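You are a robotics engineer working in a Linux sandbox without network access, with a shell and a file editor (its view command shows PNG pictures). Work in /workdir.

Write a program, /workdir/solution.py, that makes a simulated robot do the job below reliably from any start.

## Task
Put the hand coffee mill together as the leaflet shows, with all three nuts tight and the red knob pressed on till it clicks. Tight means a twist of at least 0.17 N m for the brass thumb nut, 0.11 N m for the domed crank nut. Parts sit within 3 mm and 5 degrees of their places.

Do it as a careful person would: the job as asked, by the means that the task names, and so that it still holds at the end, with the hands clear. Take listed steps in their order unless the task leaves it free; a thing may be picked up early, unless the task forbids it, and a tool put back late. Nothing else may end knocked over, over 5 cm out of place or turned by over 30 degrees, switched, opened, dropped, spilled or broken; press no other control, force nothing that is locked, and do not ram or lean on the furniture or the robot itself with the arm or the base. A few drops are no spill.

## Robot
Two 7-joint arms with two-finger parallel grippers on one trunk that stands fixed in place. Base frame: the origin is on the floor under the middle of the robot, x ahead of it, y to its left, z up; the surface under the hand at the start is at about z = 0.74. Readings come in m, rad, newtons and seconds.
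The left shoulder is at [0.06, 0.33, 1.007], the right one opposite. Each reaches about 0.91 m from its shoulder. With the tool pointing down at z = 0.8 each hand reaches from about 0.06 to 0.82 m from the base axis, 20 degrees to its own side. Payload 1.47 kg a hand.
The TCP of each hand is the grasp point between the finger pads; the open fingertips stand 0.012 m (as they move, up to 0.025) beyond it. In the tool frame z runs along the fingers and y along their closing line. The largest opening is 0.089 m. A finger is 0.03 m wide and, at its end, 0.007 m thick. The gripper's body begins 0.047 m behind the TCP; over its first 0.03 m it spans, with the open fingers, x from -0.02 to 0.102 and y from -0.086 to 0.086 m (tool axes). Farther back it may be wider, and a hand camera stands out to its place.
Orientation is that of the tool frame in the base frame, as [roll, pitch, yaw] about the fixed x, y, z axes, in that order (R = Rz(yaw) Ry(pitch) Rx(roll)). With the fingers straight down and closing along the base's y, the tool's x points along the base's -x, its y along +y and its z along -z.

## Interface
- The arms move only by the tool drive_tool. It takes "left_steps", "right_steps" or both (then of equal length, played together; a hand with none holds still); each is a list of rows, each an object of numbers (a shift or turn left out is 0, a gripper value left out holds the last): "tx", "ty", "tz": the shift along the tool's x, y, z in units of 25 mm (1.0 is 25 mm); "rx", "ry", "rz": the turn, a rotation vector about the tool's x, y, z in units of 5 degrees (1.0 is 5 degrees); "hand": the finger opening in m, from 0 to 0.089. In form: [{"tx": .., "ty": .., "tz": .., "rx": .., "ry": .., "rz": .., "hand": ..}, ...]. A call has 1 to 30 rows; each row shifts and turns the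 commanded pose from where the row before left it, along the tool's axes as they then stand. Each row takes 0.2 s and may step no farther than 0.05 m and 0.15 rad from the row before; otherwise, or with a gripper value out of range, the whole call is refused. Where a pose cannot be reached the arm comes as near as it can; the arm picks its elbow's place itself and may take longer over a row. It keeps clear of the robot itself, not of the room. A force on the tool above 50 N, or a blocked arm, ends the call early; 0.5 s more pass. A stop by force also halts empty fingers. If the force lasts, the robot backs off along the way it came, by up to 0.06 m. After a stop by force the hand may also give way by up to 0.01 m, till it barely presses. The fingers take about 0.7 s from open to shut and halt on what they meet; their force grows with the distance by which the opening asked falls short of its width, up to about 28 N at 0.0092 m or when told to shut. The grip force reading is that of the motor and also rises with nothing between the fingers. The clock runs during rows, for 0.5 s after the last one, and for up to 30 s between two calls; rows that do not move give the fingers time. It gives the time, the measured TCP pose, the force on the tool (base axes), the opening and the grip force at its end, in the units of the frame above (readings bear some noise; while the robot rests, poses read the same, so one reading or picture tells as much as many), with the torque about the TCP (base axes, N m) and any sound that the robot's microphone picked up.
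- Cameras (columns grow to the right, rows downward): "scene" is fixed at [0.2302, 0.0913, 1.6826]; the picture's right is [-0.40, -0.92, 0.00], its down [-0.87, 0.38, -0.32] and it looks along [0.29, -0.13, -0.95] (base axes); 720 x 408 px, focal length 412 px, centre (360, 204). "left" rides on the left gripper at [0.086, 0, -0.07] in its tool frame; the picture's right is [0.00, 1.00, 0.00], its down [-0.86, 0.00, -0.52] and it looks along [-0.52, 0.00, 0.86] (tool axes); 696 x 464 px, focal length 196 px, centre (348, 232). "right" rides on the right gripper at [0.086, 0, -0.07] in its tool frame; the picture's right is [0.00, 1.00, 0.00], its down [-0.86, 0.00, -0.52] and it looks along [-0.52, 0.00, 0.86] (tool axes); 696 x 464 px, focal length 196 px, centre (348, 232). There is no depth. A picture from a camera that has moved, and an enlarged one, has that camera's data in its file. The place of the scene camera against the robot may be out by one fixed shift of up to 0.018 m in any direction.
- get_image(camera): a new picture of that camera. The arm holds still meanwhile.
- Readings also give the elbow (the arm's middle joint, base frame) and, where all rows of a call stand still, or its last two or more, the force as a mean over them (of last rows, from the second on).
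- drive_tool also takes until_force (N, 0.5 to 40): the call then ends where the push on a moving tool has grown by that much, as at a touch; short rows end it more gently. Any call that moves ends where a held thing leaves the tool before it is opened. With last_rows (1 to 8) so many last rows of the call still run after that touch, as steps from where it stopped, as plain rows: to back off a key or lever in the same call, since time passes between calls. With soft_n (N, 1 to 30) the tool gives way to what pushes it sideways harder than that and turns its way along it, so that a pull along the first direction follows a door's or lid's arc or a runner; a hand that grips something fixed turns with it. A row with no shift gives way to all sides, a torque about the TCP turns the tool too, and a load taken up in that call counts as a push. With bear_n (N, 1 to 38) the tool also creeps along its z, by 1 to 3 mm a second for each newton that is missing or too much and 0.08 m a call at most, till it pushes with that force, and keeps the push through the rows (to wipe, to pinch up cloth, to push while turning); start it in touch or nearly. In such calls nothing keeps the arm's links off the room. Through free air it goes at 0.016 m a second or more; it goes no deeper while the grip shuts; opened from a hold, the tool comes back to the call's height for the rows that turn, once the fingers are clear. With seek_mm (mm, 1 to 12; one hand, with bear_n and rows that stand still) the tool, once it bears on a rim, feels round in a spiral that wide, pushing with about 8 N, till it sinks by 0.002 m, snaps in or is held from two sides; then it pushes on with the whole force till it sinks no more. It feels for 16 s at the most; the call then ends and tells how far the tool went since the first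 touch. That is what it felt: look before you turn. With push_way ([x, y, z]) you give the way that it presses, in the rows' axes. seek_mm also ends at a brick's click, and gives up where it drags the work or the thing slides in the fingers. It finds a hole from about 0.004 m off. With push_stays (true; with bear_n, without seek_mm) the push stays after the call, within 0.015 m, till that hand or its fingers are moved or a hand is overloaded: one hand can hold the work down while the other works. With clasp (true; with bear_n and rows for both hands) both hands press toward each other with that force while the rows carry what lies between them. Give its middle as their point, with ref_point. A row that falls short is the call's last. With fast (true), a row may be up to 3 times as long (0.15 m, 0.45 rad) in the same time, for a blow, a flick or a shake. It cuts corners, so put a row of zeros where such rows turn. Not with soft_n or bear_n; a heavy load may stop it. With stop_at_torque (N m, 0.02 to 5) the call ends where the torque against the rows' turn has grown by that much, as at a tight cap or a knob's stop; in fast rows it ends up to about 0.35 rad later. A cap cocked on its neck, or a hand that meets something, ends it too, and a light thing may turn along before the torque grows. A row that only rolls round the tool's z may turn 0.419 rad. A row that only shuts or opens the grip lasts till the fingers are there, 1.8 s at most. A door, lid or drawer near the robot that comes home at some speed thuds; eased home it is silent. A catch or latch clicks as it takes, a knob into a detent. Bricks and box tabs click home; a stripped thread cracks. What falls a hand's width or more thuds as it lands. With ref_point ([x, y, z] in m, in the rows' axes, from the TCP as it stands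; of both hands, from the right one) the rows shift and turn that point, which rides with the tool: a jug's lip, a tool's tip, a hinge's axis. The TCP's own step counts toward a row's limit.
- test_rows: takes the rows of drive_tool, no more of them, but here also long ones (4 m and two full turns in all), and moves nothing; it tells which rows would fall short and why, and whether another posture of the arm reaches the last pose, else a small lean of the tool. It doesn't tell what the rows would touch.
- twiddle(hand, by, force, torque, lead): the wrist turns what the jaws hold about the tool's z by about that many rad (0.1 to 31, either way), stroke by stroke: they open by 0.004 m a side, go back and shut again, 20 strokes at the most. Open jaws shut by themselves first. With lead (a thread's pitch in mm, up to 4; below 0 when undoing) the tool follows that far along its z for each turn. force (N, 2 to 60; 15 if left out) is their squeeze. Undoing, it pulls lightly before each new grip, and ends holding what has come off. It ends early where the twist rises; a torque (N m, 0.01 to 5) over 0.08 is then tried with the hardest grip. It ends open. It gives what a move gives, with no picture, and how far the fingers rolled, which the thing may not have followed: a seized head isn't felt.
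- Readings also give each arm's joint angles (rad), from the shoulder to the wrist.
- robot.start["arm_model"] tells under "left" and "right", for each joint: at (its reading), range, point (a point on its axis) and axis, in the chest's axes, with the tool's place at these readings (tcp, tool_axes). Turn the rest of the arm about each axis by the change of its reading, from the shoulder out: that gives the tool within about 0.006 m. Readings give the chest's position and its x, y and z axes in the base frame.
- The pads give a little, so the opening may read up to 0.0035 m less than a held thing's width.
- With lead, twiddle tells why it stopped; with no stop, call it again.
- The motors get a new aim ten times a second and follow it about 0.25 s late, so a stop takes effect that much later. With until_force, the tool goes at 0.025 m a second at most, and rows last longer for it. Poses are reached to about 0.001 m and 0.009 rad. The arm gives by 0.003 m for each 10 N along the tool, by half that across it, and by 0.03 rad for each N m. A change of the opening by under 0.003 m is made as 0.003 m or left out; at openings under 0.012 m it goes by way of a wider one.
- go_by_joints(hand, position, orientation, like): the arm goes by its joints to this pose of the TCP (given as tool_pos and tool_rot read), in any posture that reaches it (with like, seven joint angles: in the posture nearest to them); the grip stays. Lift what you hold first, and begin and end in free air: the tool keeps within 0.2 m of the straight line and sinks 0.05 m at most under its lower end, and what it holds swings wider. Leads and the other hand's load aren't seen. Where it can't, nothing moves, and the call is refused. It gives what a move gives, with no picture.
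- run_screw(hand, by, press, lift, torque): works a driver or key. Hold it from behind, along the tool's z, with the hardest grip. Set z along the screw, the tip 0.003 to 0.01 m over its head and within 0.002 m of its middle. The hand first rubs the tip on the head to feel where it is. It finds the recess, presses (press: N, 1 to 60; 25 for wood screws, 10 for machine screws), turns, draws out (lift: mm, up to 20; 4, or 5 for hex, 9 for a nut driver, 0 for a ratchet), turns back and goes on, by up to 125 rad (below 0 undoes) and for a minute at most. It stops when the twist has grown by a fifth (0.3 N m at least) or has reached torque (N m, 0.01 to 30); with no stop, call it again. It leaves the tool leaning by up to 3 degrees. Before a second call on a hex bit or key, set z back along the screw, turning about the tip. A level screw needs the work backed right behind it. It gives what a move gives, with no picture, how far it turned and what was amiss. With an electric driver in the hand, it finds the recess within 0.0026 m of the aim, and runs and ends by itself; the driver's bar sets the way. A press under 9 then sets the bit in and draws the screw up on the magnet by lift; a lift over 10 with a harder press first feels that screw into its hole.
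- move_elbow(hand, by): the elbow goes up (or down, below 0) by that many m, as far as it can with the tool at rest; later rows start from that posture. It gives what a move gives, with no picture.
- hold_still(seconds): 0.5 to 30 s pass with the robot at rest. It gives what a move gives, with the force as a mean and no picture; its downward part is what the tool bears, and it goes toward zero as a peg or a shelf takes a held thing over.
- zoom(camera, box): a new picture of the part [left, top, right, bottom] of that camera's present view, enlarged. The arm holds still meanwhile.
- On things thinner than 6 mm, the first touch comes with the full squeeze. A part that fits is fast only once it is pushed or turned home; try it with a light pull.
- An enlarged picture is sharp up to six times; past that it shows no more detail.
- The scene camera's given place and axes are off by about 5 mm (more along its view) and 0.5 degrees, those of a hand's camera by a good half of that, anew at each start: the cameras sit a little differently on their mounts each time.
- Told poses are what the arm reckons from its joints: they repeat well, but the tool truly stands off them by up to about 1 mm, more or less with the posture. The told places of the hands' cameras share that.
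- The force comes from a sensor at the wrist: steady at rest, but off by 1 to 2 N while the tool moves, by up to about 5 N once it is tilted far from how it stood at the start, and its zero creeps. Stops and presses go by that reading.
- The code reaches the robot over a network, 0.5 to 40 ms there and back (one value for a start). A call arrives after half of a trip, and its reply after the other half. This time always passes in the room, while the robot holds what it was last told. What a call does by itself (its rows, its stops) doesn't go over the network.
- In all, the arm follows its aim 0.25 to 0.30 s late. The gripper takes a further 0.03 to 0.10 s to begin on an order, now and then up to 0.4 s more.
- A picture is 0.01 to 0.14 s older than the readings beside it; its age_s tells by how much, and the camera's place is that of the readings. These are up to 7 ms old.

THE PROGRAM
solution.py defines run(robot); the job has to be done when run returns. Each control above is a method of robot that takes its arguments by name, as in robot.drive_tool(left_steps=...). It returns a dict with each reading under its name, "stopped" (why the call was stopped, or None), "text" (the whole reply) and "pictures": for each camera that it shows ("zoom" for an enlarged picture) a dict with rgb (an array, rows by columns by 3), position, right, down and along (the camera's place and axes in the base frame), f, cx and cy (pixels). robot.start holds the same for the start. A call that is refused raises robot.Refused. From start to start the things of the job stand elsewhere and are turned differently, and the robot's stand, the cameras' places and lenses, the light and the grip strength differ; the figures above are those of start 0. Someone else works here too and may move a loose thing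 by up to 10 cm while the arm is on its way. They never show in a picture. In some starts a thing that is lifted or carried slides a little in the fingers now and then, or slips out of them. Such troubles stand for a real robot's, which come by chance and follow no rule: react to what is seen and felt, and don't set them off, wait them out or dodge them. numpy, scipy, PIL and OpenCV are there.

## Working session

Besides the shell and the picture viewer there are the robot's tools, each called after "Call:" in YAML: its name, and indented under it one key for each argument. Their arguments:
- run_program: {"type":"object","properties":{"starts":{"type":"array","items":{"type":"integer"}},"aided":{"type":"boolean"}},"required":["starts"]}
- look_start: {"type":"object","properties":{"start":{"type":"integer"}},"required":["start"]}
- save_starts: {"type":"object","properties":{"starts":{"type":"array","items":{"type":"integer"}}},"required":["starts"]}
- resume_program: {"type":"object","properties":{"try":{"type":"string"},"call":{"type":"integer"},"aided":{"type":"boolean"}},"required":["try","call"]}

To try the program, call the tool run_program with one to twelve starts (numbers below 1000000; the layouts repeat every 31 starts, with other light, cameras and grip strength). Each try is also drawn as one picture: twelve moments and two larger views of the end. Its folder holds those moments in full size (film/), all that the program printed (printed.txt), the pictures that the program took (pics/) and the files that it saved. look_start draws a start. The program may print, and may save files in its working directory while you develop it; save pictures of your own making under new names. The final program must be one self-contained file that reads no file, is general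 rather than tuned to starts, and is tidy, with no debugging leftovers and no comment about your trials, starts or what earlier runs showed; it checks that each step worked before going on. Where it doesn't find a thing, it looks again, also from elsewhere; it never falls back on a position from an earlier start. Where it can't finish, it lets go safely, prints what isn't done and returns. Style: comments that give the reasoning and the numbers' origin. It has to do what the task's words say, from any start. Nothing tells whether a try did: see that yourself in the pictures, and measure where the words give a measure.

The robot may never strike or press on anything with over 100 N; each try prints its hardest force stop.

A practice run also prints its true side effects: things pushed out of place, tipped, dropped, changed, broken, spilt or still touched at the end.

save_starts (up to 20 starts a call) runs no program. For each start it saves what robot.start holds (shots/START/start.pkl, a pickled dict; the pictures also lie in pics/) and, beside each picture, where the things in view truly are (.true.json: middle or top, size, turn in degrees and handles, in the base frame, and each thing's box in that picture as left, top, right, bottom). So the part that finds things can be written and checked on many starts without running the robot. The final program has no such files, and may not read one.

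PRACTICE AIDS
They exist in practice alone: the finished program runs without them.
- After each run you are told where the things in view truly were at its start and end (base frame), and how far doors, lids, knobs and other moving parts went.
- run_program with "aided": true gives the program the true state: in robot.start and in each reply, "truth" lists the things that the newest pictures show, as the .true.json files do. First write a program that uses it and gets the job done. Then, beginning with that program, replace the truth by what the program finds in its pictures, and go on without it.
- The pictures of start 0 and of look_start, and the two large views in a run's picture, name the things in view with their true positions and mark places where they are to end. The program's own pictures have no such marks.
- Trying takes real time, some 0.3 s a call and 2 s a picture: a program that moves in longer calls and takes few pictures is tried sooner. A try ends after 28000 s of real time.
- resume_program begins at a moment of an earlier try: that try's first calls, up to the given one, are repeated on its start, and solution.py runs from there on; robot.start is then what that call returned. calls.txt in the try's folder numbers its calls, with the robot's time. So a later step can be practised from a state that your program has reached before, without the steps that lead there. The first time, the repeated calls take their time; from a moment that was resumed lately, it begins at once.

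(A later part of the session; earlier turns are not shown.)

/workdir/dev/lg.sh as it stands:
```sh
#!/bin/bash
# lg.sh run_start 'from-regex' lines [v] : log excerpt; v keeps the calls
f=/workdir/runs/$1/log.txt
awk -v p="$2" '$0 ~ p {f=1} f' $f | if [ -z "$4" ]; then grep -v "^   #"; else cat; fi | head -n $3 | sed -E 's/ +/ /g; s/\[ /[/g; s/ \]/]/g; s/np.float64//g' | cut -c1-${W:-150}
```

Call:
run_program:
  starts: [62,63,64,65,66,68,70,72]
  aided: true

```text
start 62: the program ran to its end; ended at 410 s after 250 calls; force stops 0; side effects: none; picture: runs/043_start62/film.png
truly, at the start (base frame, m): grounds drawer middle [0.565, 0.121, 0.759], turned -101.0 degrees; ring burr middle [0.43, -0.002, 0.752], turned 39.0 degrees; burr spindle middle [0.743, -0.24, 0.816], turned -90.0 degrees; bean hopper middle [0.632, -0.179, 0.765], turned -48.0 degrees; white bearing bush middle [0.414, -0.152, 0.751], turned -171.0 degrees; wooden hopper cover middle [0.706, 0.135, 0.745], turned -4.0 degrees; brass spacer collar middle [0.464, 0.17, 0.745], turned 39.0 degrees; crank arm middle [0.342, 0.129, 0.753], turned -159.0 degrees; brass thumb nut middle [0.544, 0.04, 0.749], turned -114.0 degrees; brass thumb nut middle [0.491, -0.143, 0.749], turned -144.0 degrees; domed crank nut middle [0.493, 0.041, 0.751], turned -115.0 degrees; red crank knob middle [0.659, -0.298, 0.754], turned 169.0 degrees; black handwheel middle [0.498, 0.248, 0.746], turned -90.0 degrees; black handwheel middle [0.574, 0.248, 0.746], turned -90.0 degrees
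truly, at the end (base frame, m): grounds drawer middle [0.543, 0.003, 0.773], turned -89.0 degrees; ring burr middle [0.438, -0.028, 0.752], turned 41.0 degrees; burr spindle middle [0.719, -0.153, 0.804], turned -97.0 degrees; bean hopper middle [0.631, -0.173, 0.765], turned -56.0 degrees; white bearing bush middle [0.53, -0.123, 0.752], turned -14.0 degrees; wooden hopper cover middle [0.706, 0.113, 0.745], turned -5.0 degrees; brass spacer collar middle [0.507, 0.139, 0.756], turned 61.0 degrees; crank arm middle [0.357, 0.14, 0.753], turned 163.0 degrees; brass thumb nut middle [0.544, 0.04, 0.749], turned -114.0 degrees; brass thumb nut middle [0.491, -0.143, 0.749], turned -144.0 degrees; domed crank nut middle [0.493, 0.041, 0.751], turned -115.0 degrees; red crank knob middle [0.783, -0.274, 0.754], turned -80.0 degrees; three-armed plate middle [0.702, -0.405, 0.746], turned -90.0 degrees; drip tower stand middle [0.533, -0.395, 0.854], turned -90.0 degrees; grounds cylinder middle [0.588, -0.532, 0.781], turned -90.0 degrees; three-armed plate middle [0.702, -0.558, 0.746], turned -90.0 degrees

start 63: the program ran to its end; ended at 372 s after 216 calls; force stops 0; side effects: none; picture: runs/043_start63/film.png
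truly, at the start (base frame, m): grounds drawer middle [0.635, 0.197, 0.759], turned -52.0 degrees; ring burr middle [0.558, -0.021, 0.752], turned -24.0 degrees; burr spindle middle [0.794, -0.189, 0.816], turned -91.0 degrees; bean hopper middle [0.688, -0.12, 0.765], turned -45.0 degrees; white bearing bush middle [0.735, -0.251, 0.751], turned 88.0 degrees; wooden hopper cover middle [0.75, 0.156, 0.745], turned 2.0 degrees; brass spacer collar middle [0.518, 0.198, 0.745], turned -58.0 degrees; crank arm middle [0.516, -0.114, 0.753], turned 172.0 degrees; brass thumb nut middle [0.557, 0.095, 0.749], turned 163.0 degrees; brass thumb nut middle [0.444, 0.104, 0.749], turned 95.0 degrees; domed crank nut middle [0.428, -0.139, 0.751], turned 12.0 degrees; red crank knob middle [0.545, -0.232, 0.754], turned 80.0 degrees; drip tower stand middle [0.583, -0.345, 0.854], turned -90.0 degrees; black handwheel middle [0.548, 0.298, 0.746], turned -90.0 degrees; coffee mill box middle [0.71, 0.015, 0.791], turned -90.0 degrees; black handwheel middle [0.624, 0.298, 0.746], turned -90.0 degrees
truly, at the end (base frame, m): grounds drawer middle [0.599, 0.14, 0.759], turned -65.0 degrees; ring burr middle [0.57, 0.045, 0.752], turned -28.0 degrees; burr spindle middle [0.794, -0.189, 0.816], turned -102.0 degrees; bean hopper middle [0.609, -0.162, 0.765], turned 70.0 degrees; white bearing bush middle [0.713, -0.12, 0.751], turned -107.0 degrees; wooden hopper cover middle [0.745, 0.131, 0.745], turned -1.0 degrees; brass spacer collar middle [0.6, 0.146, 0.749], turned -65.0 degrees; crank arm middle [0.516, -0.114, 0.753], turned 172.0 degrees; brass thumb nut middle [0.557, 0.095, 0.749], turned 163.0 degrees; brass thumb nut middle [0.444, 0.104, 0.749], turned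 95.0 degrees; domed crank nut middle [0.458, -0.2, 0.752], turned 35.0 degrees; red crank knob middle [0.545, -0.232, 0.754], turned 80.0 degrees; white stone filter middle [0.453, -0.482, 0.757], turned -90.0 degrees; drip tower stand middle [0.583, -0.345, 0.854], turned -90.0 degrees; blue index cap middle [0.512, 0.478, 0.747], turned -90.0 degrees; red index cap middle [0.512, 0.538, 0.747], turned -90.0 degrees

start 64: the program ran to its end; ended at 481 s after 292 calls; force stops 0; side effects: none; picture: runs/043_start64/film.png
truly, at the start (base frame, m): grounds drawer middle [0.454, 0.125, 0.759], turned -28.0 degrees; ring burr middle [0.651, -0.297, 0.752], turned 173.0 degrees; burr spindle middle [0.743, -0.24, 0.816], turned -90.0 degrees; bean hopper middle [0.638, -0.17, 0.765], turned -45.0 degrees; white bearing bush middle [0.608, 0.124, 0.751], turned -135.0 degrees; wooden hopper cover middle [0.694, 0.152, 0.745], turned -94.0 degrees; brass spacer collar middle [0.401, -0.137, 0.745], turned -1.0 degrees; crank arm middle [0.496, -0.031, 0.753], turned -85.0 degrees; brass thumb nut middle [0.452, -0.195, 0.749], turned -124.0 degrees; brass thumb nut middle [0.403, 0.0, 0.749], turned -22.0 degrees; domed crank nut middle [0.517, -0.144, 0.751], turned -157.0 degrees; red crank knob middle [0.441, -0.071, 0.754], turned -56.0 degrees; drip tower stand middle [0.533, -0.395, 0.854], turned -90.0 degrees; coffee carafe middle [0.488, -0.532, 0.776], turned -90.0 degrees; grounds cylinder middle [0.588, -0.532, 0.781], turned -90.0 degrees; three-armed plate middle [0.702, -0.405, 0.746], turned -90.0 degrees
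truly, at the end (base frame, m): grounds drawer middle [0.458, 0.132, 0.759], turned -28.0 degrees; ring burr middle [0.669, -0.285, 0.752], turned 169.0 degrees; burr spindle middle [0.743, -0.24, 0.816], turned -99.0 degrees; bean hopper middle [0.666, -0.09, 0.85], turned -78.0 degrees; white bearing bush middle [0.621, 0.082, 0.751], turned 163.0 degrees; wooden hopper cover middle [0.68, 0.154, 0.745], turned 117.0 degrees; brass spacer collar middle [0.4, -0.139, 0.745], turned 8.0 degrees; crank arm middle [0.537, 0.105, 0.753], turned -53.0 degrees; brass thumb nut middle [0.451, -0.195, 0.749], turned -128.0 degrees; brass thumb nut middle [0.403, 0.0, 0.749], turned -22.0 degrees; domed crank nut middle [0.565, -0.119, 0.751], turned -176.0 degrees; red crank knob middle [0.471, 0.064, 0.754], turned -19.0 degrees; black handwheel middle [0.498, 0.248, 0.746], turned -90.0 degrees; black handwheel middle [0.574, 0.248, 0.746], turned -90.0 degrees; blue index cap middle [0.462, 0.428, 0.747], turned -90.0 degrees; black handwheel middle [0.65, 0.248, 0.746], turned -90.0 degrees

start 65: the program ran to its end; ended at 471 s after 289 calls; force stops 0; side effects: mill crank was dropped, not set down; mill nut was dropped, not set down; mill collar was dropped, not set down; mill dome was dropped, not set down; picture: runs/043_start65/film.png
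truly, at the start (base frame, m): grounds drawer middle [0.55, 0.219, 0.759], turned -12.0 degrees; ring burr middle [0.504, -0.05, 0.752], turned 135.0 degrees; burr spindle middle [0.743, -0.14, 0.816], turned -90.0 degrees; bean hopper middle [0.638, -0.07, 0.765], turned -45.0 degrees; white bearing bush middle [0.404, -0.063, 0.751], turned -179.0 degrees; wooden hopper cover middle [0.707, 0.197, 0.745], turned -82.0 degrees; brass spacer collar middle [0.672, 0.266, 0.745], turned 8.0 degrees; crank arm middle [0.468, 0.113, 0.753], turned -84.0 degrees; brass thumb nut middle [0.414, 0.037, 0.749], turned 74.0 degrees; brass thumb nut middle [0.372, 0.144, 0.749], turned -28.0 degrees; domed crank nut middle [0.461, 0.011, 0.751], turned -92.0 degrees; red crank knob middle [0.336, -0.103, 0.754], turned 156.0 degrees; black handwheel middle [0.498, 0.348, 0.746], turned -90.0 degrees; black handwheel middle [0.574, 0.348, 0.746], turned -90.0 degrees; coffee mill box middle [0.66, 0.065, 0.791], turned -90.0 degrees; blue index cap middle [0.462, 0.528, 0.747], turned -90.0 degrees
truly, at the end (base frame, m): grounds drawer middle [0.552, 0.23, 0.759], turned -13.0 degrees; ring burr middle [0.521, 0.069, 0.752], turned -104.0 degrees; burr spindle middle [0.71, -0.029, 0.804], turned -74.0 degrees; bean hopper middle [0.638, -0.068, 0.765], turned -46.0 degrees; white bearing bush middle [0.418, 0.061, 0.752], turned 16.0 degrees; wooden hopper cover middle [0.706, 0.188, 0.745], turned -63.0 degrees; brass spacer collar middle [0.67, 0.247, 0.745], turned 0.0 degrees; crank arm middle [0.634, 0.078, 0.838], turned -64.0 degrees; brass thumb nut middle [0.405, 0.039, 0.749], turned 98.0 degrees; brass thumb nut middle [0.485, 0.082, 0.749], turned -179.0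 degrees; domed crank nut middle [0.367, 0.019, 0.751], turned -158.0 degrees; red crank knob middle [0.744, -0.215, 0.76], turned -52.0 degrees; grounds cylinder middle [0.588, -0.432, 0.781], turned -90.0 degrees; drip tower stand middle [0.533, -0.295, 0.854], turned -90.0 degrees; three-armed plate middle [0.702, -0.305, 0.746], turned -90.0 degrees; coffee carafe middle [0.488, -0.432, 0.776], turned -90.0 degrees

start 66: the program ran to its end; ended at 460 s after 273 calls; force stops 1, the hardest at 50 N; side effects: none; picture: runs/043_start66/film.png
truly, at the start (base frame, m): grounds drawer middle [0.602, 0.219, 0.759], turned -23.0 degrees; ring burr middle [0.496, -0.176, 0.752], turned -171.0 degrees; burr spindle middle [0.793, -0.14, 0.816], turned -90.0 degrees; bean hopper middle [0.682, -0.077, 0.765], turned -50.0 degrees; white bearing bush middle [0.467, 0.042, 0.751], turned -41.0 degrees; wooden hopper cover middle [0.762, 0.213, 0.745], turned 80.0 degrees; brass spacer collar middle [0.509, 0.111, 0.745], turned 97.0 degrees; crank arm middle [0.454, 0.193, 0.753], turned 38.0 degrees; brass thumb nut middle [0.354, 0.185, 0.749], turned 104.0 degrees; brass thumb nut middle [0.473, -0.031, 0.749], turned -31.0 degrees; domed crank nut middle [0.747, -0.211, 0.751], turned 101.0 degrees; red crank knob middle [0.52, -0.096, 0.754], turned 95.0 degrees; drip tower stand middle [0.583, -0.295, 0.854], turned -90.0 degrees
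truly, at the end (base frame, m): grounds drawer middle [0.606, 0.185, 0.771], turned -19.0 degrees; ring burr middle [0.654, -0.031, 0.758], turned 172.0 degrees; burr spindle middle [0.793, -0.14, 0.816], turned -102.0 degrees; bean hopper middle [0.678, -0.08, 0.765], turned -47.0 degrees; white bearing bush middle [0.271, -0.469, 0.752], turned 154.0 degrees; wooden hopper cover middle [0.735, 0.118, 0.83], turned 95.0 degrees; brass spacer collar middle [0.509, 0.111, 0.745], turned 97.0 degrees; crank arm middle [0.393, 0.136, 0.751], turned -12.0 degrees; brass thumb nut middle [0.354, 0.185, 0.749], turned 104.0 degrees; brass thumb nut middle [0.507, 0.079, 0.749], turned 113.0 degrees; domed crank nut middle [0.693, -0.036, 0.752], turned -115.0 degrees; red crank knob middle [0.519, -0.096, 0.754], turned 5.0 degrees; drip tower stand middle [0.583, -0.295, 0.854], turned -90.0 degrees; white stone filter middle [0.453, -0.432, 0.757], turned -90.0 degrees; blue index cap middle [0.512, 0.528, 0.747], turned -90.0 degrees; black handwheel middle [0.548, 0.348, 0.746], turned -90.0 degrees

start 68: the program ran to its end; ended at 433 s after 260 calls; force stops 0; side effects: mill burr was dropped, not set down; mill crank was dropped, not set down; mill collar was dropped, not set down; picture: runs/043_start68/film.png
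truly, at the start (base frame, m): grounds drawer middle [0.617, 0.052, 0.759], turned -93.0 degrees; ring burr middle [0.365, -0.167, 0.752], turned 87.0 degrees; burr spindle middle [0.743, -0.29, 0.816], turned -90.0 degrees; bean hopper middle [0.638, -0.22, 0.765], turned -45.0 degrees; white bearing bush middle [0.417, -0.23, 0.751], turned -146.0 degrees; wooden hopper cover middle [0.722, 0.097, 0.745], turned -89.0 degrees; brass spacer collar middle [0.426, -0.077, 0.745], turned -42.0 degrees; crank arm middle [0.518, 0.031, 0.753], turned 80.0 degrees; brass thumb nut middle [0.432, 0.005, 0.749], turned -150.0 degrees; brass thumb nut middle [0.422, 0.066, 0.749], turned 49.0 degrees; domed crank nut middle [0.507, -0.134, 0.751], turned 171.0 degrees; red crank knob middle [0.513, -0.274, 0.754], turned 39.0 degrees; black handwheel middle [0.498, 0.198, 0.746], turned -90.0 degrees; black handwheel middle [0.574, 0.198, 0.746], turned -90.0 degrees; black handwheel middle [0.65, 0.198, 0.746], turned -90.0 degrees; blue index cap middle [0.462, 0.378, 0.747], turned -90.0 degrees
truly, at the end (base frame, m): grounds drawer middle [0.611, 0.046, 0.759], turned -84.0 degrees; ring burr middle [0.534, -0.155, 0.752], turned 70.0 degrees; burr spindle middle [0.618, -0.184, 0.75], turned 66.0 degrees; bean hopper middle [0.663, -0.129, 0.85], turned -76.0 degrees; white bearing bush middle [0.151, -0.177, 0.057], turned -13.0 degrees; wooden hopper cover middle [0.701, -0.005, 0.769], turned -104.0 degrees; brass spacer collar middle [0.51, -0.086, 0.745], turned -94.0 degrees; crank arm middle [0.49, -0.099, 0.762], turned 24.0 degrees; brass thumb nut middle [0.506, -0.051, 0.751], turned 43.0 degrees; brass thumb nut middle [0.422, 0.066, 0.749], turned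 49.0 degrees; domed crank nut middle [0.505, -0.133, 0.751], turned 170.0 degrees; red crank knob middle [0.532, -0.282, 0.753], turned -25.0 degrees; drip tower stand middle [0.533, -0.445, 0.854], turned -90.0 degrees; coffee carafe middle [0.488, -0.582, 0.776], turned -90.0 degrees; grounds cylinder middle [0.588, -0.582, 0.781], turned -90.0 degrees; white stone filter middle [0.403, -0.582, 0.757], turned -90.0 degrees

start 70: the program ran to its end; ended at 397 s after 230 calls; force stops 0; side effects: mill spindle was dropped, not set down; mill crank was dropped, not set down; mill dome was dropped, not set down; mill collar was dropped, not set down; picture: runs/043_start70/film.png
truly, at the start (base frame, m): grounds drawer middle [0.438, 0.151, 0.759], turned 82.0 degrees; ring burr middle [0.435, -0.283, 0.752], turned -89.0 degrees; burr spindle middle [0.743, -0.24, 0.816], turned -90.0 degrees; bean hopper middle [0.638, -0.17, 0.765], turned -45.0 degrees; white bearing bush middle [0.51, -0.141, 0.751], turned 168.0 degrees; wooden hopper cover middle [0.717, 0.099, 0.745], turned -23.0 degrees; brass spacer collar middle [0.632, 0.104, 0.745], turned -70.0 degrees; crank arm middle [0.497, 0.056, 0.753], turned -16.0 degrees; brass thumb nut middle [0.347, -0.127, 0.749], turned -77.0 degrees; brass thumb nut middle [0.499, -0.085, 0.749], turned 64.0 degrees; domed crank nut middle [0.658, -0.298, 0.751], turned 56.0 degrees; red crank knob middle [0.435, -0.085, 0.754], turned -69.0 degrees; black handwheel middle [0.498, 0.248, 0.746], turned -90.0 degrees; black handwheel middle [0.574, 0.248, 0.746], turned -90.0 degrees; coffee mill box middle [0.66, -0.035, 0.791], turned -90.0 degrees; drip tower stand middle [0.533, -0.395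, 0.854], turned -90.0 degrees
truly, at the end (base frame, m): grounds drawer middle [0.507, -0.035, 0.769], turned -170.0 degrees; ring burr middle [0.539, -0.155, 0.752], turned -15.0 degrees; burr spindle middle [0.779, -0.233, 0.75], turned -149.0 degrees; bean hopper middle [0.602, -0.162, 0.77], turned -5.0 degrees; white bearing bush middle [0.505, -0.139, 0.751], turned 167.0 degrees; wooden hopper cover middle [0.695, 0.02, 0.83], turned 1.0 degrees; brass spacer collar middle [0.715, 0.059, 0.756], turned -174.0 degrees; crank arm middle [0.639, -0.025, 0.838], turned -13.0 degrees; brass thumb nut middle [0.347, -0.127, 0.749], turned -77.0 degrees; brass thumb nut middle [0.496, -0.086, 0.749], turned 64.0 degrees; domed crank nut middle [0.686, -0.266, 0.751], turned 48.0 degrees; red crank knob middle [0.435, -0.085, 0.754], turned -69.0 degrees; drip tower stand middle [0.533, -0.395, 0.854], turned -90.0 degrees; grounds cylinder middle [0.588, -0.532, 0.781], turned -90.0 degrees; three-armed plate middle [0.702, -0.405, 0.746], turned -90.0 degrees; coffee carafe middle [0.488, -0.532, 0.776], turned -90.0 degrees

start 72: the program ran to its end; ended at 476 s after 297 calls; force stops 0; side effects: mill hopper was dropped, not set down; mill collar was dropped, not set down; mill nut was dropped, not set down; picture: runs/043_start72/film.png
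truly, at the start (base frame, m): grounds drawer middle [0.72, 0.184, 0.759], turned 176.0 degrees; ring burr middle [0.583, -0.177, 0.752], turned -88.0 degrees; burr spindle middle [0.788, -0.238, 0.816], turned -79.0 degrees; bean hopper middle [0.688, -0.12, 0.765], turned -45.0 degrees; white bearing bush middle [0.677, -0.234, 0.751], turned 108.0 degrees; wooden hopper cover middle [0.561, 0.216, 0.745], turned -126.0 degrees; brass spacer collar middle [0.433, -0.01, 0.745], turned 30.0 degrees; crank arm middle [0.541, 0.1, 0.753], turned -78.0 degrees; brass thumb nut middle [0.556, -0.097, 0.749], turned -63.0 degrees; brass thumb nut middle [0.591, 0.003, 0.749], turned 77.0 degrees; domed crank nut middle [0.527, -0.19, 0.751], turned 175.0 degrees; red crank knob middle [0.439, 0.11, 0.754], turned 144.0 degrees; black handwheel middle [0.548, 0.298, 0.746], turned -90.0 degrees
truly, at the end (base frame, m): grounds drawer middle [0.719, 0.179, 0.759], turned 175.0 degrees; ring burr middle [0.583, -0.177, 0.752], turned -84.0 degrees; burr spindle middle [0.787, -0.239, 0.816], turned -77.0 degrees; bean hopper middle [0.698, -0.12, 0.765], turned -23.0 degrees; white bearing bush middle [0.717, -0.08, 0.751], turned 143.0 degrees; wooden hopper cover middle [0.563, 0.213, 0.745], turned -130.0 degrees; brass spacer collar middle [0.611, 0.028, 0.745], turned 143.0 degrees; crank arm middle [0.554, 0.133, 0.753], turned -50.0 degrees; brass thumb nut middle [0.488, -0.097, 0.749], turned -87.0 degrees; brass thumb nut middle [0.591, 0.003, 0.749], turned 77.0 degrees; domed crank nut middle [0.674, -0.03, 0.836], turned -168.0 degrees; red crank knob middle [0.259, -0.002, 0.754], turned 180.0 degrees; white stone filter middle [0.453, -0.482, 0.757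], turned -90.0 degrees; steel knurled nut middle [0.453, -0.548, 0.749], turned -90.0 degrees; coffee carafe middle [0.538, -0.482, 0.776], turned -90.0 degrees; peg block middle [0.343, -0.627, 0.756], turned -90.0 degrees
```

```bash
cd /workdir; for s in 62 63 64 65 66 68 70 72; do echo "-- $s"; grep -h "^DROP\|TROUBLE\|BAD\|SLID\|^inspect\|overload\|above 50\|blocked" runs/043_start$s/log.txt | sed -E 's/ +/ /g; s/\[ /[/g; s/ \]/]/g; s/\.[0-9]+//g; s/\.//g' | cut -c1-150; done; grep -h "^found" runs/043_start*/log.txt | awk '{print $NF}' | sort -n | head -8 | tr '\n' ' '
```

```text
-- 62
DROP drawer from [566 26 878] to [543 2 773] -90 [65 111 39] pic 18
DROP ring burr from [430 -2 820] to [438 -28 752] 41 [44 44 24] pic 25
DROP spindle from [715 -138 916] to [719 -153 804] -97 [28 28 128] pic 32
DROP hopper from [635 -172 905] to [631 -173 765] -56 [118 118 50] pic 39
DROP bush from [519 -116 898] to [530 -123 752] -14 [24 24 23] pic 46
DROP cover from [703 101 922] to [706 113 745] -5 [60 60 11] pic 53
DROP collar from [518 124 879] to [507 139 756] 61 [32 32 10] pic 60
DROP crank from [341 127 824] to [357 140 753] 163 [102 25 27] pic 67
TROUBLE crank the left arm did not get to [227 261 891]
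DROP knob from [731 -269 918] to [783 -274 754] -80 [28 28 38] pic 72
-- 63
DROP drawer from [612 98 869] to [599 140 759] -65 [65 111 39] pic 18
TROUBLE ring burr the ring burr is not between the fingers
DROP spindle from [795 -189 886] to [794 -189 816] -102 [28 28 128] pic 27
DROP hopper from [712 -32 889] to [609 -162 765] 70 [118 118 50] pic 34
DROP bush from [727 -39 911] to [713 -120 751] -107 [24 24 23] pic 41
DROP cover from [744 118 898] to [745 131 745] -1 [60 60 11] pic 48
DROP collar from [609 125 910] to [600 146 749] -65 [32 32 10] pic 55
DROP domed nut from [429 -138 821] to [458 -200 752] 35 [25 25 23] pic 62
-- 64
DROP drawer from [454 126 827] to [458 132 759] -28 [65 111 39] pic 18
DROP ring burr from [650 -297 820] to [669 -285 752] 169 [44 44 24] pic 25
DROP spindle from [744 -240 886] to [743 -240 816] -99 [28 28 128] pic 32
DROP hopper from [667 -70 897] to [666 -90 850] -78 [118 118 50] pic 39
DROP thumb nut from [452 -195 818] to [451 -195 749] -128 [25 25 19] pic 46
DROP bush from [609 123 821] to [621 82 751] 163 [24 24 23] pic 53
DROP cover from [682 36 929] to [680 154 745] 117 [60 60 11] pic 60
DROP collar from [401 -137 812] to [400 -139 745] 8 [32 32 10] pic 67
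DROP crank from [558 -51 959] to [537 105 753] -53 [102 25 27] pic 74
DROP domed nut from [575 -111 932] to [565 -119 751] -176 [25 25 23] pic 81
DROP knob from [554 -32 888] to [471 64 754] -19 [28 28 38] pic 88
-- 65
DROP drawer from [550 218 828] to [552 230 759] -13 [65 111 39] pic 18
DROP ring burr from [572 31 853] to [520 70 752] -104 [44 44 24] pic 25
DROP spindle from [706 -14 914] to [710 -29 804] -74 [28 28 128] pic 32
DROP hopper from [640 -60 896] to [638 -68 765] -46 [118 118 50] pic 39
DROP thumb nut from [458 133 870] to [491 85 754] 177 [25 25 19] pic 46
DROP bush from [522 22 890] to [443 37 752] -148 [24 24 23] pic 53
DROP cover from [701 180 931] to [706 188 745] -63 [60 60 11] pic 60
DROP collar from [675 229 951] to [670 247 745] 0 [32 32 10] pic 67
DROP crank from [649 53 961] to [634 78 838] -64 [102 25 27] pic 74
DROP domed nut from [507 44 915] to [367 19 751] -158 [25 25 23] pic 81
DROP knob from [569 -122 873] to [744 -215 760] -52 [28 28 38] pic 88
-- 66
DROP drawer from [610 150 877] to [606 185 771] -19 [65 111 39] pic 18
DROP ring burr from [669 -9 872] to [654 -31 758] 173 [44 44 24] pic 25
DROP spindle from [795 -139 886] to [793 -140 816] -102 [28 28 128] pic 32
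TROUBLE hopper the fingers met something above the hopper
DROP thumb nut from [573 69 867] to [507 79 749] 113 [25 25 19] pic 40
DROP bush from [659 72 902] to [271 -469 752] 154 [24 24 23] pic 47
TROUBLE bush the right arm did not get to [236 -469 885]
DROP cover from [734 108 913] to [735 118 830] 95 [60 60 11] pic 51
DROP collar from [509 112 814] to [509 111 745] 97 [32 32 10] pic 58
DROP crank from [558 79 892] to [393 136 751] -12 [102 25 27] pic 65
DROP domed nut from [733 -39 962] to [693 -36 752] -115 [25 25 23] pic 72
DROP knob from [520 -95 822] to [519 -96 754] 5 [28 28 38] pic 79
-- 68
DROP drawer from [618 51 828] to [611 46 759] -84 [65 111 39] pic 18
DROP ring burr from [575 -132 869] to [534 -155 752] 70 [44 44 24] pic 25
DROP spindle from [705 -161 911] to [618 -181 750] 41 [28 28 128] pic 32
DROP hopper from [666 -115 899] to [663 -129 850] -76 [118 118 50] pic 39
DROP thumb nut from [435 -76 829] to [506 -46 752] -2 [25 25 19] pic 46
DROP bush from [506 -160 880] to [151 -177 57] -13 [24 24 23] pic 53
DROP cover from [709 30 936] to [701 -5 769] -104 [60 60 11] pic 57
DROP collar from [514 -99 898] to [510 -86 745] -94 [32 32 10] pic 64
DROP crank from [560 -23 881] to [490 -99 762] 24 [102 25 27] pic 71
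DROP knob from [542 -275 878] to [532 -282 753] -25 [28 28 38] pic 78
-- 70
DROP drawer from [525 -37 876] to [513 -48 771] -166 [65 111 39] pic 18
DROP ring burr from [560 -142 856] to [545 -159 755] -16 [44 44 24] pic 25
DROP spindle from [723 -157 916] to [779 -233 750] -149 [28 28 128] pic 32
DROP hopper from [664 -81 897] to [602 -162 770] -5 [118 118 50] pic 39
DROP cover from [677 -15 929] to [681 -2 830] -4 [60 60 11] pic 46
DROP collar from [663 5 924] to [715 59 756] -174 [32 32 10] pic 53
DROP crank from [652 -33 965] to [639 -25 838] -13 [102 25 27] pic 60
DROP domed nut from [710 -109 945] to [686 -266 751] 48 [25 25 23] pic 67
-- 72
DROP drawer from [720 183 828] to [719 179 759] 175 [65 111 39] pic 18
DROP ring burr from [584 -176 821] to [583 -177 752] -84 [44 44 24] pic 25
DROP spindle from [789 -239 886] to [787 -239 816] -77 [28 28 128] pic 32
DROP hopper from [705 -71 897] to [698 -120 765] -23 [118 118 50] pic 39
DROP thumb nut from [606 -34 898] to [488 -97 749] -87 [25 25 19] pic 46
DROP bush from [708 -87 900] to [717 -80 751] 143 [24 24 23] pic 53
DROP cover from [562 216 814] to [563 213 745] -130 [60 60 11] pic 60
DROP collar from [673 30 929] to [611 28 745] 143 [32 32 10] pic 67
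DROP crank from [539 99 822] to [554 133 753] -50 [102 25 27] pic 74
DROP domed nut from [687 -19 986] to [674 -30 836] -168 [25 25 23] pic 81
DROP knob from [670 -38 909] to [259 -2 754] 180 [28 28 38] pic 88
TROUBLE knob the left arm did not get to [70 -6 887]
0.34410825973131876 0.3500951443579516 0.4130646720565831 0.4141517349944656 0.41973451012661334 0.4250890385457327 0.43766048547857056 0.442723314685334 
```

```bash
cd /workdir && W=330 dev/lg.sh 043_start66 'plan hopper' 16 v; grep -n "50 N\|force on the tool went\|exceed" runs/043_start66/log.txt | cut -c1-400; grep -B4 "did not get" runs/043_start62/log.txt runs/043_start72/log.txt runs/043_start66/log.txt -h | sed -E 's/ +/ /g' | cut -c1-420
```

```text
plan hopper 4.6 ('right', 30, 85)
 #108 t189.3 r go_by 0 p[683.2 -84.3 853.5] F[-0.2, -0.4, 0.3] M[0.02, -0.03, -0.02] w88.7
 #109 t190.3 r drive 1 p[683.2 -84.3 853.5] F[-0.1, -0.3, 0.3] M[0.01, -0.02, -0.01] w70.0
look hopper [682.31 -75.72 740.] [-1.59 1.36 0.] -0.0 sup 0.79 colour 0.62 [0.79 0.79 0.79]
 #111 t191.6 r drive 1 p[681.5 -84. 844.4] F[0.1, -0.4, 0.3] M[0.02, 0.0, 0.0] w70.0
 #112 t194.3 r drive 11 {'until_force': 6} p[686.9 -81.8 805.1] F[-0.5, -0.3, 1.0] M[0.02, 0.06, 0.02] w70.0 the right forearm leant on something, up to 24 N
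TROUBLE hopper the fingers met something above the hopper
 #113 t195.3 r drive 1 p[685.1 -80.7 803.4] F[-0.1, -0.1, 0.3] M[-0.02, -0.02, -0.01] w76.2 the right forearm leant on something, up to 25 N
 #114 t198.3 r drive 12 {'until_force': 10} p[682.9 -83.1 852.9] F[-0.1, -0.3, -0.1] M[0.03, -0.02, -0.01] w76.2 the right forearm leant on something, up to 22 N
plan thumb nut 3.9 ('right', 30, -112)
 #115 t205.5 r go_by 0 p[476.4 -25.5 833.8] F[-0.5, -0.2, 0.3] M[0.04, -0.07, 0.03] w76.2
 #116 t206.7 r drive 1 p[476.6 -25.5 834.] F[-0.5, 0.0, 0.3] M[0.02, -0.07, 0.03] w34.7
look thumb nut [472.49 -31.79 740.] [-1.84 -1.44 0.] 0.0 sup 0.81 colour 0.98 [0.81 0.82 0.82]
 #118 t207.7 r drive 1 p[474.6 -26.8 824.3] F[-0.6, -0.3, 0.2] M[0.03, -0.07, 0.03] w34.7
 #119 t210.3 r drive 10 {'until_force': 6} p[474.1 -26.6 774.9] F[-0.7, -0.1, 0.1] M[0.01, -0.08, 0.04] w34.7
look thumb nut [472.38 -32.21 740.] [-0.11 -0.42 -0.] -0.0 sup 0.83 colour 0.96 [0.83 0.83]
196:   #159 t289.3 r drive 30  p[ 217.9 -668.1 1008.6] F[-1.1, 1.8, 0.4] M[-0.05, -0.06, 0.11] w89.1 stops so far: 1, the hardest at 50 N stopped in row 20 (right hand): the force on the tool passed its limit at 50 N (the readings are from after the stop); the commanded pose is now the measured one
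198:   #160 t292.3 r drive 12 {'until_force': 10} p[ 217.4 -668.4 1069.1] F[-1.2, 1.6, -0.9] M[-0.02, -0.08, 0.06] w89.1 stops so far: 1, the hardest at 50 N
200:   #161 t295.0 r go_by 0  p[ 309.9 -400.6 1069.7] F[-0.2, -0.4, -0.1] M[0.03, -0.04, 0.01] w88.7 stops so far: 1, the hardest at 50 N
201:   #162 t297.9 l go_by 0  p[761.2 215.3 828.4] F[0.0, 0.3, 0.2] M[-0.06, 0.03, -0.03] w88.7 stops so far: 1, the hardest at 50 N
202:   #163 t298.8 l drive 1  p[761.2 215.3 828.2] F[-0.2, 0.3, 0.0] M[-0.05, 0.0, -0.01] w70.0 stops so far: 1, the hardest at 50 N
204:   #165 t299.8 l drive 1  p[761.  214.1 818.7] F[0.1, 0.0, 0.1] M[0.0, 0.04, -0.02] w70.0 stops so far: 1, the hardest at 50 N
205:   #166 t302.6 l drive 11 {'until_force': 6} p[760.7 213.8 768.3] F[0.1, 0.2, 0.2] M[-0.02, 0.05, -0.02] w70.0 stops so far: 1, the hardest at 50 N
207:   #168 t304.2 l drive 1  p[760.8 214.  768.6] F[0.1, 0.1, 0.0] M[-0.01, 0.05, -0.01] w59.5 stops so far: 1, the hardest at 50 N
208:   #169 t305.8 l drive 5  p[760.5 214.  828.2] F[0.0, 0.3, -0.2] M[-0.04, 0.02, -0.03] w59.5 stops so far: 1, the hardest at 50 N
211:   #171 t307.4 l drive 3  p[760.1 214.  899.8] F[0.2, 0.1, -0.3] M[-0.03, 0.04, -0.02] w59.5 stops so far: 1, the hardest at 50 N
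213:   #172 t314.0 l drive 30  p[741.8 140.  926.5] F[0.0, 0.1, -0.3] M[-0.02, 0.03, 0.0] w59.5 stops so far: 1, the hardest at 50 N
215:   #173 t316.2 l drive 8  p[735.4 119.9 933.2] F[0.0, 0.3, -0.2] M[-0.05, 0.03, -0.02] w59.5 stops so far: 1, the hardest at 50 N
217:   #174 t317.5 l drive 4  p[731.4 109.8 937.1] F[0.2, 0.5, 0.0] M[-0.07, 0.06, -0.05] w77.5 stops so far: 1, the hardest at 50 N
219:   #175 t321.0 r hold_ 0 {'seconds': 3} p[ 309.4 -401.  1070.2] F[-0.5, -0.5, 0.2] M[0.06, -0.07, 0.02] w88.7 stops so far: 1, the hardest at 50 N
220:   #176 t323.3 l go_by 0  p[694.5 108.2 966.3] F[0.0, 0.4, 0.5] M[-0.05, 0.07, -0.03] w77.5 stops so far: 1, the hardest at 50 N
221:   #177 t324.2 l drive 1  p[694.5 108.3 966.4] F[0.2, 0.4, 0.3] M[-0.05, 0.09, -0.03] w88.7 stops so far: 1, the hardest at 50 N
223:   #179 t325.3 l go_by 0  p[691.1 118.8 963.8] F[-0.2, 0.2, 0.1] M[-0.02, 0.02, 0.0] w88.7 stops so far: 1, the hardest at 50 N
224:   #181 t327.0 l go_by 0  p[691.5 269.8 963.2] F[0.1, 0.3, 0.3] M[-0.05, 0.07, -0.01] w88.7 stops so far: 1, the hardest at 50 N
225:   #183 t328.3 l go_by 0  p[605.1 241.9 963.1] F[0.0, 0.3, -0.1] M[-0.04, 0.05, -0.02] w88.7 stops so far: 1, the hardest at 50 N
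227:   #185 t332.3 l go_by 0  p[510.4 105.8 831.4] F[0.1, 0.9, 0.6] M[-0.15, 0.06, 0.02] w88.4 stops so far: 1, the hardest at 50 N
228:   #186 t333.4 l drive 1  p[510.3 105.9 831.6] F[0.2, 0.9, 0.8] M[-0.18, 0.07, 0.02] w42.2 stops so far: 1, the hardest at 50 N
230:   #188 t334.4 l drive 1  p[509.2 106.5 821.6] F[0.2, 0.8, 0.7] M[-0.16, 0.06, 0.01] w42.2 stops so far: 1, the hardest at 50 N
231:   #189 t337.0 l drive 10 {'until_force': 6} p[508.7 106.1 771.3] F[-0.1, 0.8, 0.4] M[-0.13, 0.03, 0.0] w42.2 stops so far: 1, the hardest at 50 N
233:   #191 t338.3 l drive 1  p[508.6 106.2 771.5] F[-0.1, 0.9, 0.4] M[-0.13, 0.01, 0.0] w30.9 stops so far: 1, the hardest at 50 N
234:   #192 t339.8 l drive 5  p[508.1 106.5 831.8] F[0.1, 0.9, -0.2] M[-0.15, 0.06, 0.01] w30.9 stops so far: 1, the hardest at 50 N
237:   #194 t341.4 l drive 1  p[508.7 106.6 841.9] F[-0.1, 0.9, 0.6] M[-0.16, 0.03, -0.01] w47.3 stops so far: 1, the hardest at 50 N
239:   #195 t344.9 r hold_ 0 {'seconds': 3} p[ 309.4 -401.  1070.2] F[-0.5, -0.3, 0.3] M[0.03, -0.07, 0.0] w88.7 stops so far: 1, the hardest at 50 N
240:   #196 t347.4 l go_by 0  p[469.5 112.2 966.9] F[0.1, 0.4, 0.5] M[-0.05, 0.08, -0.03] w47.3 stops so far: 1, the hardest at 50 N
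241:   #197 t348.6 l drive 1  p[469.5 112.2 966.8] F[0.0, 0.4, 0.3] M[-0.05, 0.07, -0.03] w88.4 stops so far: 1, the hardest at 50 N
243:   #199 t350.3 l go_by 0  p[469.7 105.9 875.9] F[-0.1, 0.5, 0.7] M[-0.08, 0.07, -0.04] w88.4 stops so far: 1, the hardest at 50 N
244:   #201 t351.9 l go_by 0  p[318.3 117.3 875.8] F[0.0, 0.7, 0.4] M[-0.08, 0.06, -0.04] w88.4 stops so far: 1, the hardest at 50 N
245:   #203 t353.2 l go_by 0  p[387.8 220.  876. ] F[-0.1, 0.6, 0.4] M[-0.09, 0.05, -0.03] w88.4 stops so far: 1, the hardest at 50 N
247:   #205 t355.4 l go_by 0  p[423.2 163.5 831.6] F[-0.3, 1.0, 0.6] M[-0.19, 0.03, -0.03] w88.4 stops so far: 1, the hardest at 50 N
248:   #206 t356.6 l drive 1  p[423.2 164.3 831.6] F[-0.1, 0.8, 0.4] M[-0.13, 0.04, -0.02] w34.3 stops so far: 1, the hardest at 50 N
250:   #208 t357.9 l drive 1  p[422.  164.5 821.5] F[-0.2, 1.0, 0.5] M[-0.16, 0.02, -0.03] w34.3 stops so far: 1, the hardest at 50 N
251:   #209 t360.4 l drive 10 {'until_force': 6} p[421.9 164.7 771.9] F[0.0, 0.9, 0.4] M[-0.14, 0.05, -0.02] w34.3 stops so far: 1, the hardest at 50 N
253:   #211 t361.8 l drive 1  p[421.7 164.7 772.2] F[-0.2, 1.0, 0.9] M[-0.15, 0.03, -0.02] w24.8 stops so far: 1, the hardest at 50 N
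254:   #212 t363.4 l drive 5  p[421.7 164.2 832.6] F[-0.1, 1.0, 0.0] M[-0.19, 0.05, -0.03] w24.8 stops so far: 1, the hardest at 50 N
257:   #214 t365.3 l drive 3  p[421.6 163.9 913.4] F[0.0, 0.7, 0.3] M[-0.17, 0.08, -0.02] w24.8 stops so far: 1, the hardest at 50 N
259:   #215 t370.1 l drive 21  p[504.   95.1 920.6] F[-0.2, 0.6, 0.0] M[-0.09, 0.02, -0.01] w24.8 stops so far: 1, the hardest at 50 N
261:   #216 t371.5 l drive 4  p[523.7  85.5 924.4] F[-0.1, 0.6, 0.3] M[-0.09, -0.01, -0.01] w42.8 stops so far: 1, the hardest at 50 N
263:   #217 t375.0 r hold_ 0 {'seconds': 3} p[ 309.4 -401.  1070.2] F[-0.4, -0.6, 0.5] M[0.06, -0.05, 0.03] w88.7 stops so far: 1, the hardest at 50 N
264:   #218 t376.4 l go_by 0  p[519.2  78.9 965.9] F[0.4, 0.0, 0.2] M[-0.01, 0.07, -0.01] w42.5 stops so far: 1, the hardest at 50 N
265:   #219 t377.5 l drive 1  p[519.5  78.8 966.3] F[0.1, 0.3, 0.2] M[-0.04, 0.06, -0.02] w88.4 stops so far: 1, the hardest at 50 N
267:   #221 t379.3 l go_by 0  p[351.9 136.1 885.1] F[-0.1, 0.6, 0.4] M[-0.07, 0.07, -0.04] w88.4 stops so far: 1, the hardest at 50 N
268:   #223 t384.5 l drive 22  p[202.  136.5 885.8] F[0.2, 0.3, 0.3] M[-0.05, 0.09, -0.02] w88.4 stops so far: 1, the hardest at 50 N
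269:   #224 t385.7 l move_ 0 {'by': 0.2} p[201.9 135.8 885.9] F[-0.1, 0.5, 0.5] M[-0.07, 0.06, -0.05] w88.4 left hand out of reach, approached as far as the arm can: row 1 stops so far: 1, the hardest at 50 N
270:   #226 t392.0 l drive 24  p[265.9 259.5 885.6] F[-0.1, 0.2, 0.3] M[-0.03, 0.06, -0.02] w88.4 stops so far: 1, the hardest at 50 N
271:   #227 t393.0 l move_ 0 {'by': 0.2} p[266.7 258.6 885.7] F[0.0, 0.3, 0.4] M[-0.05, 0.06, -0.02] w88.4 left hand out of reach, approached as far as the arm can: row 1 stops so far: 1, the hardest at 50 N
273:   #229 t400.7 l drive 30  p[ 309.9  399.5 1071.1] F[-0.1, 0.4, 0.4] M[-0.07, 0.03, -0.01] w88.4 stops so far: 1, the hardest at 50 N
274:   #230 t402.0 l move_ 0 {'by': 0.2} p[ 310.1  399.8 1070.7] F[-0.1, 0.4, 0.4] M[-0.05, 0.02, -0.01] w88.4 left hand out of reach, approached as far as the arm can: row 1 stops so far: 1, the hardest at 50 N
275:   #231 t405.0 r go_by 0  p[ 687.5 -216.8 1012.1] F[-0.8, -0.6, -0.2] M[0.06, -0.11, 0.1] w88.7 stops so far: 1, the hardest at 50 N
276:   #232 t406.3 r go_by 0  p[ 739.7 -206.3  832.9] F[0.0, -0.7, 0.2] M[0.07, -0.01, 0.08] w88.7 stops so far: 1, the hardest at 50 N
277:   #233 t408.2 r drive 1  p[ 740.6 -206.   832. ] F[-0.4, -0.3, -0.1] M[0.02, -0.06, 0.06] w34.3 stops so far: 1, the hardest at 50 N
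279:   #235 t409.2 r drive 1  p[ 739.9 -206.3  823.1] F[-0.8, -0.3, 0.3] M[0.04, -0.07, 0.07] w34.3 stops so far: 1, the hardest at 50 N
280:   #236 t411.8 r drive 10 {'until_force': 6} p[ 740.3 -206.7  773.2] F[-0.5, -0.5, 0.2] M[0.06, -0.04, 0.08] w34.3 stops so far: 1, the hardest at 50 N
282:   #238 t412.8 r drive 1  p[ 740.2 -206.8  773. ] F[-0.5, -0.5, 0.2] M[0.06, -0.03, 0.07] w24.8 stops so far: 1, the hardest at 50 N
283:   #239 t414.4 r drive 5  p[ 739.3 -206.7  832.3] F[-0.2, -0.5, -0.7] M[0.06, -0.03, 0.06] w24.8 stops so far: 1, the hardest at 50 N
286:   #241 t416.4 r drive 5  p[ 740.  -207.2  991.6] F[-0.6, -0.6, -0.6] M[0.06, -0.07, 0.08] w24.8 stops so far: 1, the hardest at 50 N
288:   #242 t422.9 r drive 30  p[729.1 -58.1 982.7] F[-0.2, -0.6, -0.8] M[0.06, -0.04, 0.05] w24.8 stops so far: 1, the hardest at 50 N
290:   #243 t424.3 r drive 4  p[726.8 -40.4 984.5] F[-0.4, -0.5, 0.0] M[0.05, -0.05, 0.04] w42.2 heard: thud stops so far: 1, the hardest at 50 N
293:   #244 t427.8 r hold_ 0 {'seconds': 3} p[727.3 -40.4 984.4] F[-0.3, -0.6, 0.1] M[0.05, -0.03, 0.05] w42.2 stops so far: 1, the hardest at 50 N
294:   #245 t429.3 r go_by 0  p[694.1 -39.2 966.4] F[-0.1, -0.5, 0.5] M[0.05, 0.02, 0.03] w42.2 stops so far: 1, the hardest at 50 N
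295:   #246 t430.5 r drive 1  p[694.2 -39.2 966.4] F[-0.2, -0.6, 0.2] M[0.08, -0.01, 0.05] w88.7 stops so far: 1, the hardest at 50 N
297:   #248 t431.7 r go_by 0  p[656.9 -29.3 887.6] F[0.2, -0.9, 0.0] M[0.1, 0.04, 0.07] w88.7 stops so far: 1, the hardest at 50 N
298:   #250 t433.3 r go_by 0  p[ 661.9 -159.2  888.6] F[-0.3, -0.5, 0.3] M[0.06, -0.03, 0.05] w88.7 stops so far: 1, the hardest at 50 N
299:   #252 t434.8 r go_by 0  p[ 575.5 -131.7  888. ] F[-0.4, -0.6, 0.0] M[0.08, -0.05, 0.06] w88.7 stops so far: 1, the hardest at 50 N
301:   #254 t437.2 r go_by 0  p[ 520.7 -109.3  830. ] F[0.0, -0.8, 0.2] M[0.09, 0.0, 0.0] w88.7 stops so far: 1, the hardest at 50 N
302:   #255 t438.4 r drive 1  p[ 521.1 -109.3  829.8] F[-0.2, -0.8, 0.3] M[0.1, -0.02, -0.01] w37.7 stops so far: 1, the hardest at 50 N
304:   #257 t439.6 r drive 1  p[ 520.8 -110.4  820.1] F[-0.2, -0.7, 0.3] M[0.09, -0.04, -0.01] w37.7 stops so far: 1, the hardest at 50 N
305:   #258 t442.2 r drive 10 {'until_force': 6} p[ 521.1 -110.7  769.9] F[-0.2, -0.7, 0.3] M[0.09, -0.04, -0.01] w37.7 stops so far: 1, the hardest at 50 N
307:   #260 t443.5 r drive 1  p[ 521.  -110.7  769.9] F[-0.3, -0.8, 0.3] M[0.1, -0.04, -0.01] w27.5 stops so far: 1, the hardest at 50 N
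308:   #261 t445.0 r drive 5  p[ 520.9 -110.2  830.2] F[-0.3, -0.7, 0.0] M[0.09, -0.04, -0.02] w27.5 stops so far: 1, the hardest at 50 N
311:   #263 t446.6 r drive 1  p[ 521.4 -109.9  839.8] F[-0.3, -0.7, 0.0] M[0.09, -0.05, -0.02] w44.5 stops so far: 1, the hardest at 50 N
313:   #264 t450.1 r hold_ 0 {'seconds': 3} p[ 521.3 -109.9  839.7] F[-0.3, -0.7, 0.0] M[0.09, -0.05, -0.02] w44.5 stops so far: 1, the hardest at 50 N
314:   #265 t452.0 r go_by 0  p[480.1 -96.1 966.4] F[-0.4, -0.8, 0.1] M[0.09, -0.05, 0.06] w44.5 stops so far: 1, the hardest at 50 N
315:   #266 t453.2 r drive 1  p[480.6 -95.7 966.7] F[-0.4, -0.7, 0.1] M[0.07, -0.05, 0.05] w88.7 stops so far: 1, the hardest at 50 N
317:   #268 t454.8 r go_by 0  p[482.5 -85.5 888.2] F[-0.4, -0.7, 0.0] M[0.09, -0.06, 0.06] w88.7 stops so far: 1, the hardest at 50 N
318:   #270 t457.5 r go_by 0  p[ 396.5 -229.   887.9] F[-0.1, -0.7, -0.2] M[0.09, -0.03, 0.05] w88.7 stops so far: 1, the hardest at 50 N
319:   #272 t460.1 r go_by 0  p[331.4 -95.5 888.1] F[-0.3, -0.6, 0.0] M[0.07, -0.05, 0.05] w88.7 stops so far: 1, the hardest at 50 N
DROP crank from [341.86 127.66 824.6 ] to [357. 140. 753.] 163.0 [102. 25. 27.] pic 67
 #221 t361.5 l go_by 0 p[313.1 138.8 890.4] F[-0.3, -0.6, 1.3] M[0.07, 0.07, 0.02] w88.6
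 #223 t366.4 l drive 24 p[327.5 145.9 964.9] F[0.4, -0.2, 2.3] M[0.17, 0.29, -0.01] w88.6 left hand out of reach, approached as far as the arm can: row 19 (row 19: joint 4 at its end (1 is at the shoulder); short by 0.015 m and 0.035 rad)
 #224 t367.3 l move_ 0 {'by': 0.2} p[327.1 145.7 964.8] F[0.1, -0.3, 2.0] M[0.14, 0.23, 0.01] w88.6 left hand out of reach, approached as far as the arm can: row 1
TROUBLE crank the left arm did not get to [227. 261. 891.]
--
DROP knob from [670.75 -38.51 909.71] to [259. -2. 754.] 180.0 [28. 28. 38.] pic 88
 #292 t470.1 l go_by 0 p[219.5 -6.4 887.4] F[0.7, 0.3, 0.5] M[-0.04, 0.11, -0.03] w88.7
 #294 t472.0 l drive 5 p[ 92.7 -11.6 886.9] F[0.1, -0.1, 0.4] M[-0.02, 0.06, -0.02] w88.7 left hand out of reach, approached as far as the arm can: row 5 (row 5: the arm would meet the robot's body; short by 0.024 m and 0.0 rad)
 #295 t472.8 l move_ 0 {'by': 0.2} p[ 93.7 -11.4 886.6] F[0.2, 0.8, 0.4] M[-0.1, 0.05, -0.07] w88.7 left hand out of reach, approached as far as the arm can: row 1
TROUBLE knob the left arm did not get to [ 70. -6. 887.]
--
 #156 t275.1 l go_by 0 p[ 309.7 400.2 1069.6] F[0.0, 0.5, 0.4] M[-0.07, 0.04, -0.03] w88.7
 #157 t282.6 r drive 30 p[ 224.5 -460.1 934.5] F[-0.5, -0.4, 0.0] M[0.04, -0.07, 0.03] w88.7
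 #158 t284.1 r move_ 0 {'by': 0.2} p[ 225. -460.5 934.8] F[-0.5, -0.7, 0.0] M[0.07, -0.07, 0.05] w88.7 right hand out of reach, approached as far as the arm can: row 1
 #159 t289.3 r drive 30 p[ 217.9 -668.1 1008.6] F[-1.1, 1.8, 0.4] M[-0.05, -0.06, 0.11] w89.1 stops so far: 1, the hardest at 50 N stopped in row 20 (right hand): the force on the tool passed its limit at 50 N (the readings are from after the stop); the commanded pose is now the measured one
TROUBLE bush the right arm did not get to [ 236. -469. 885.]
```

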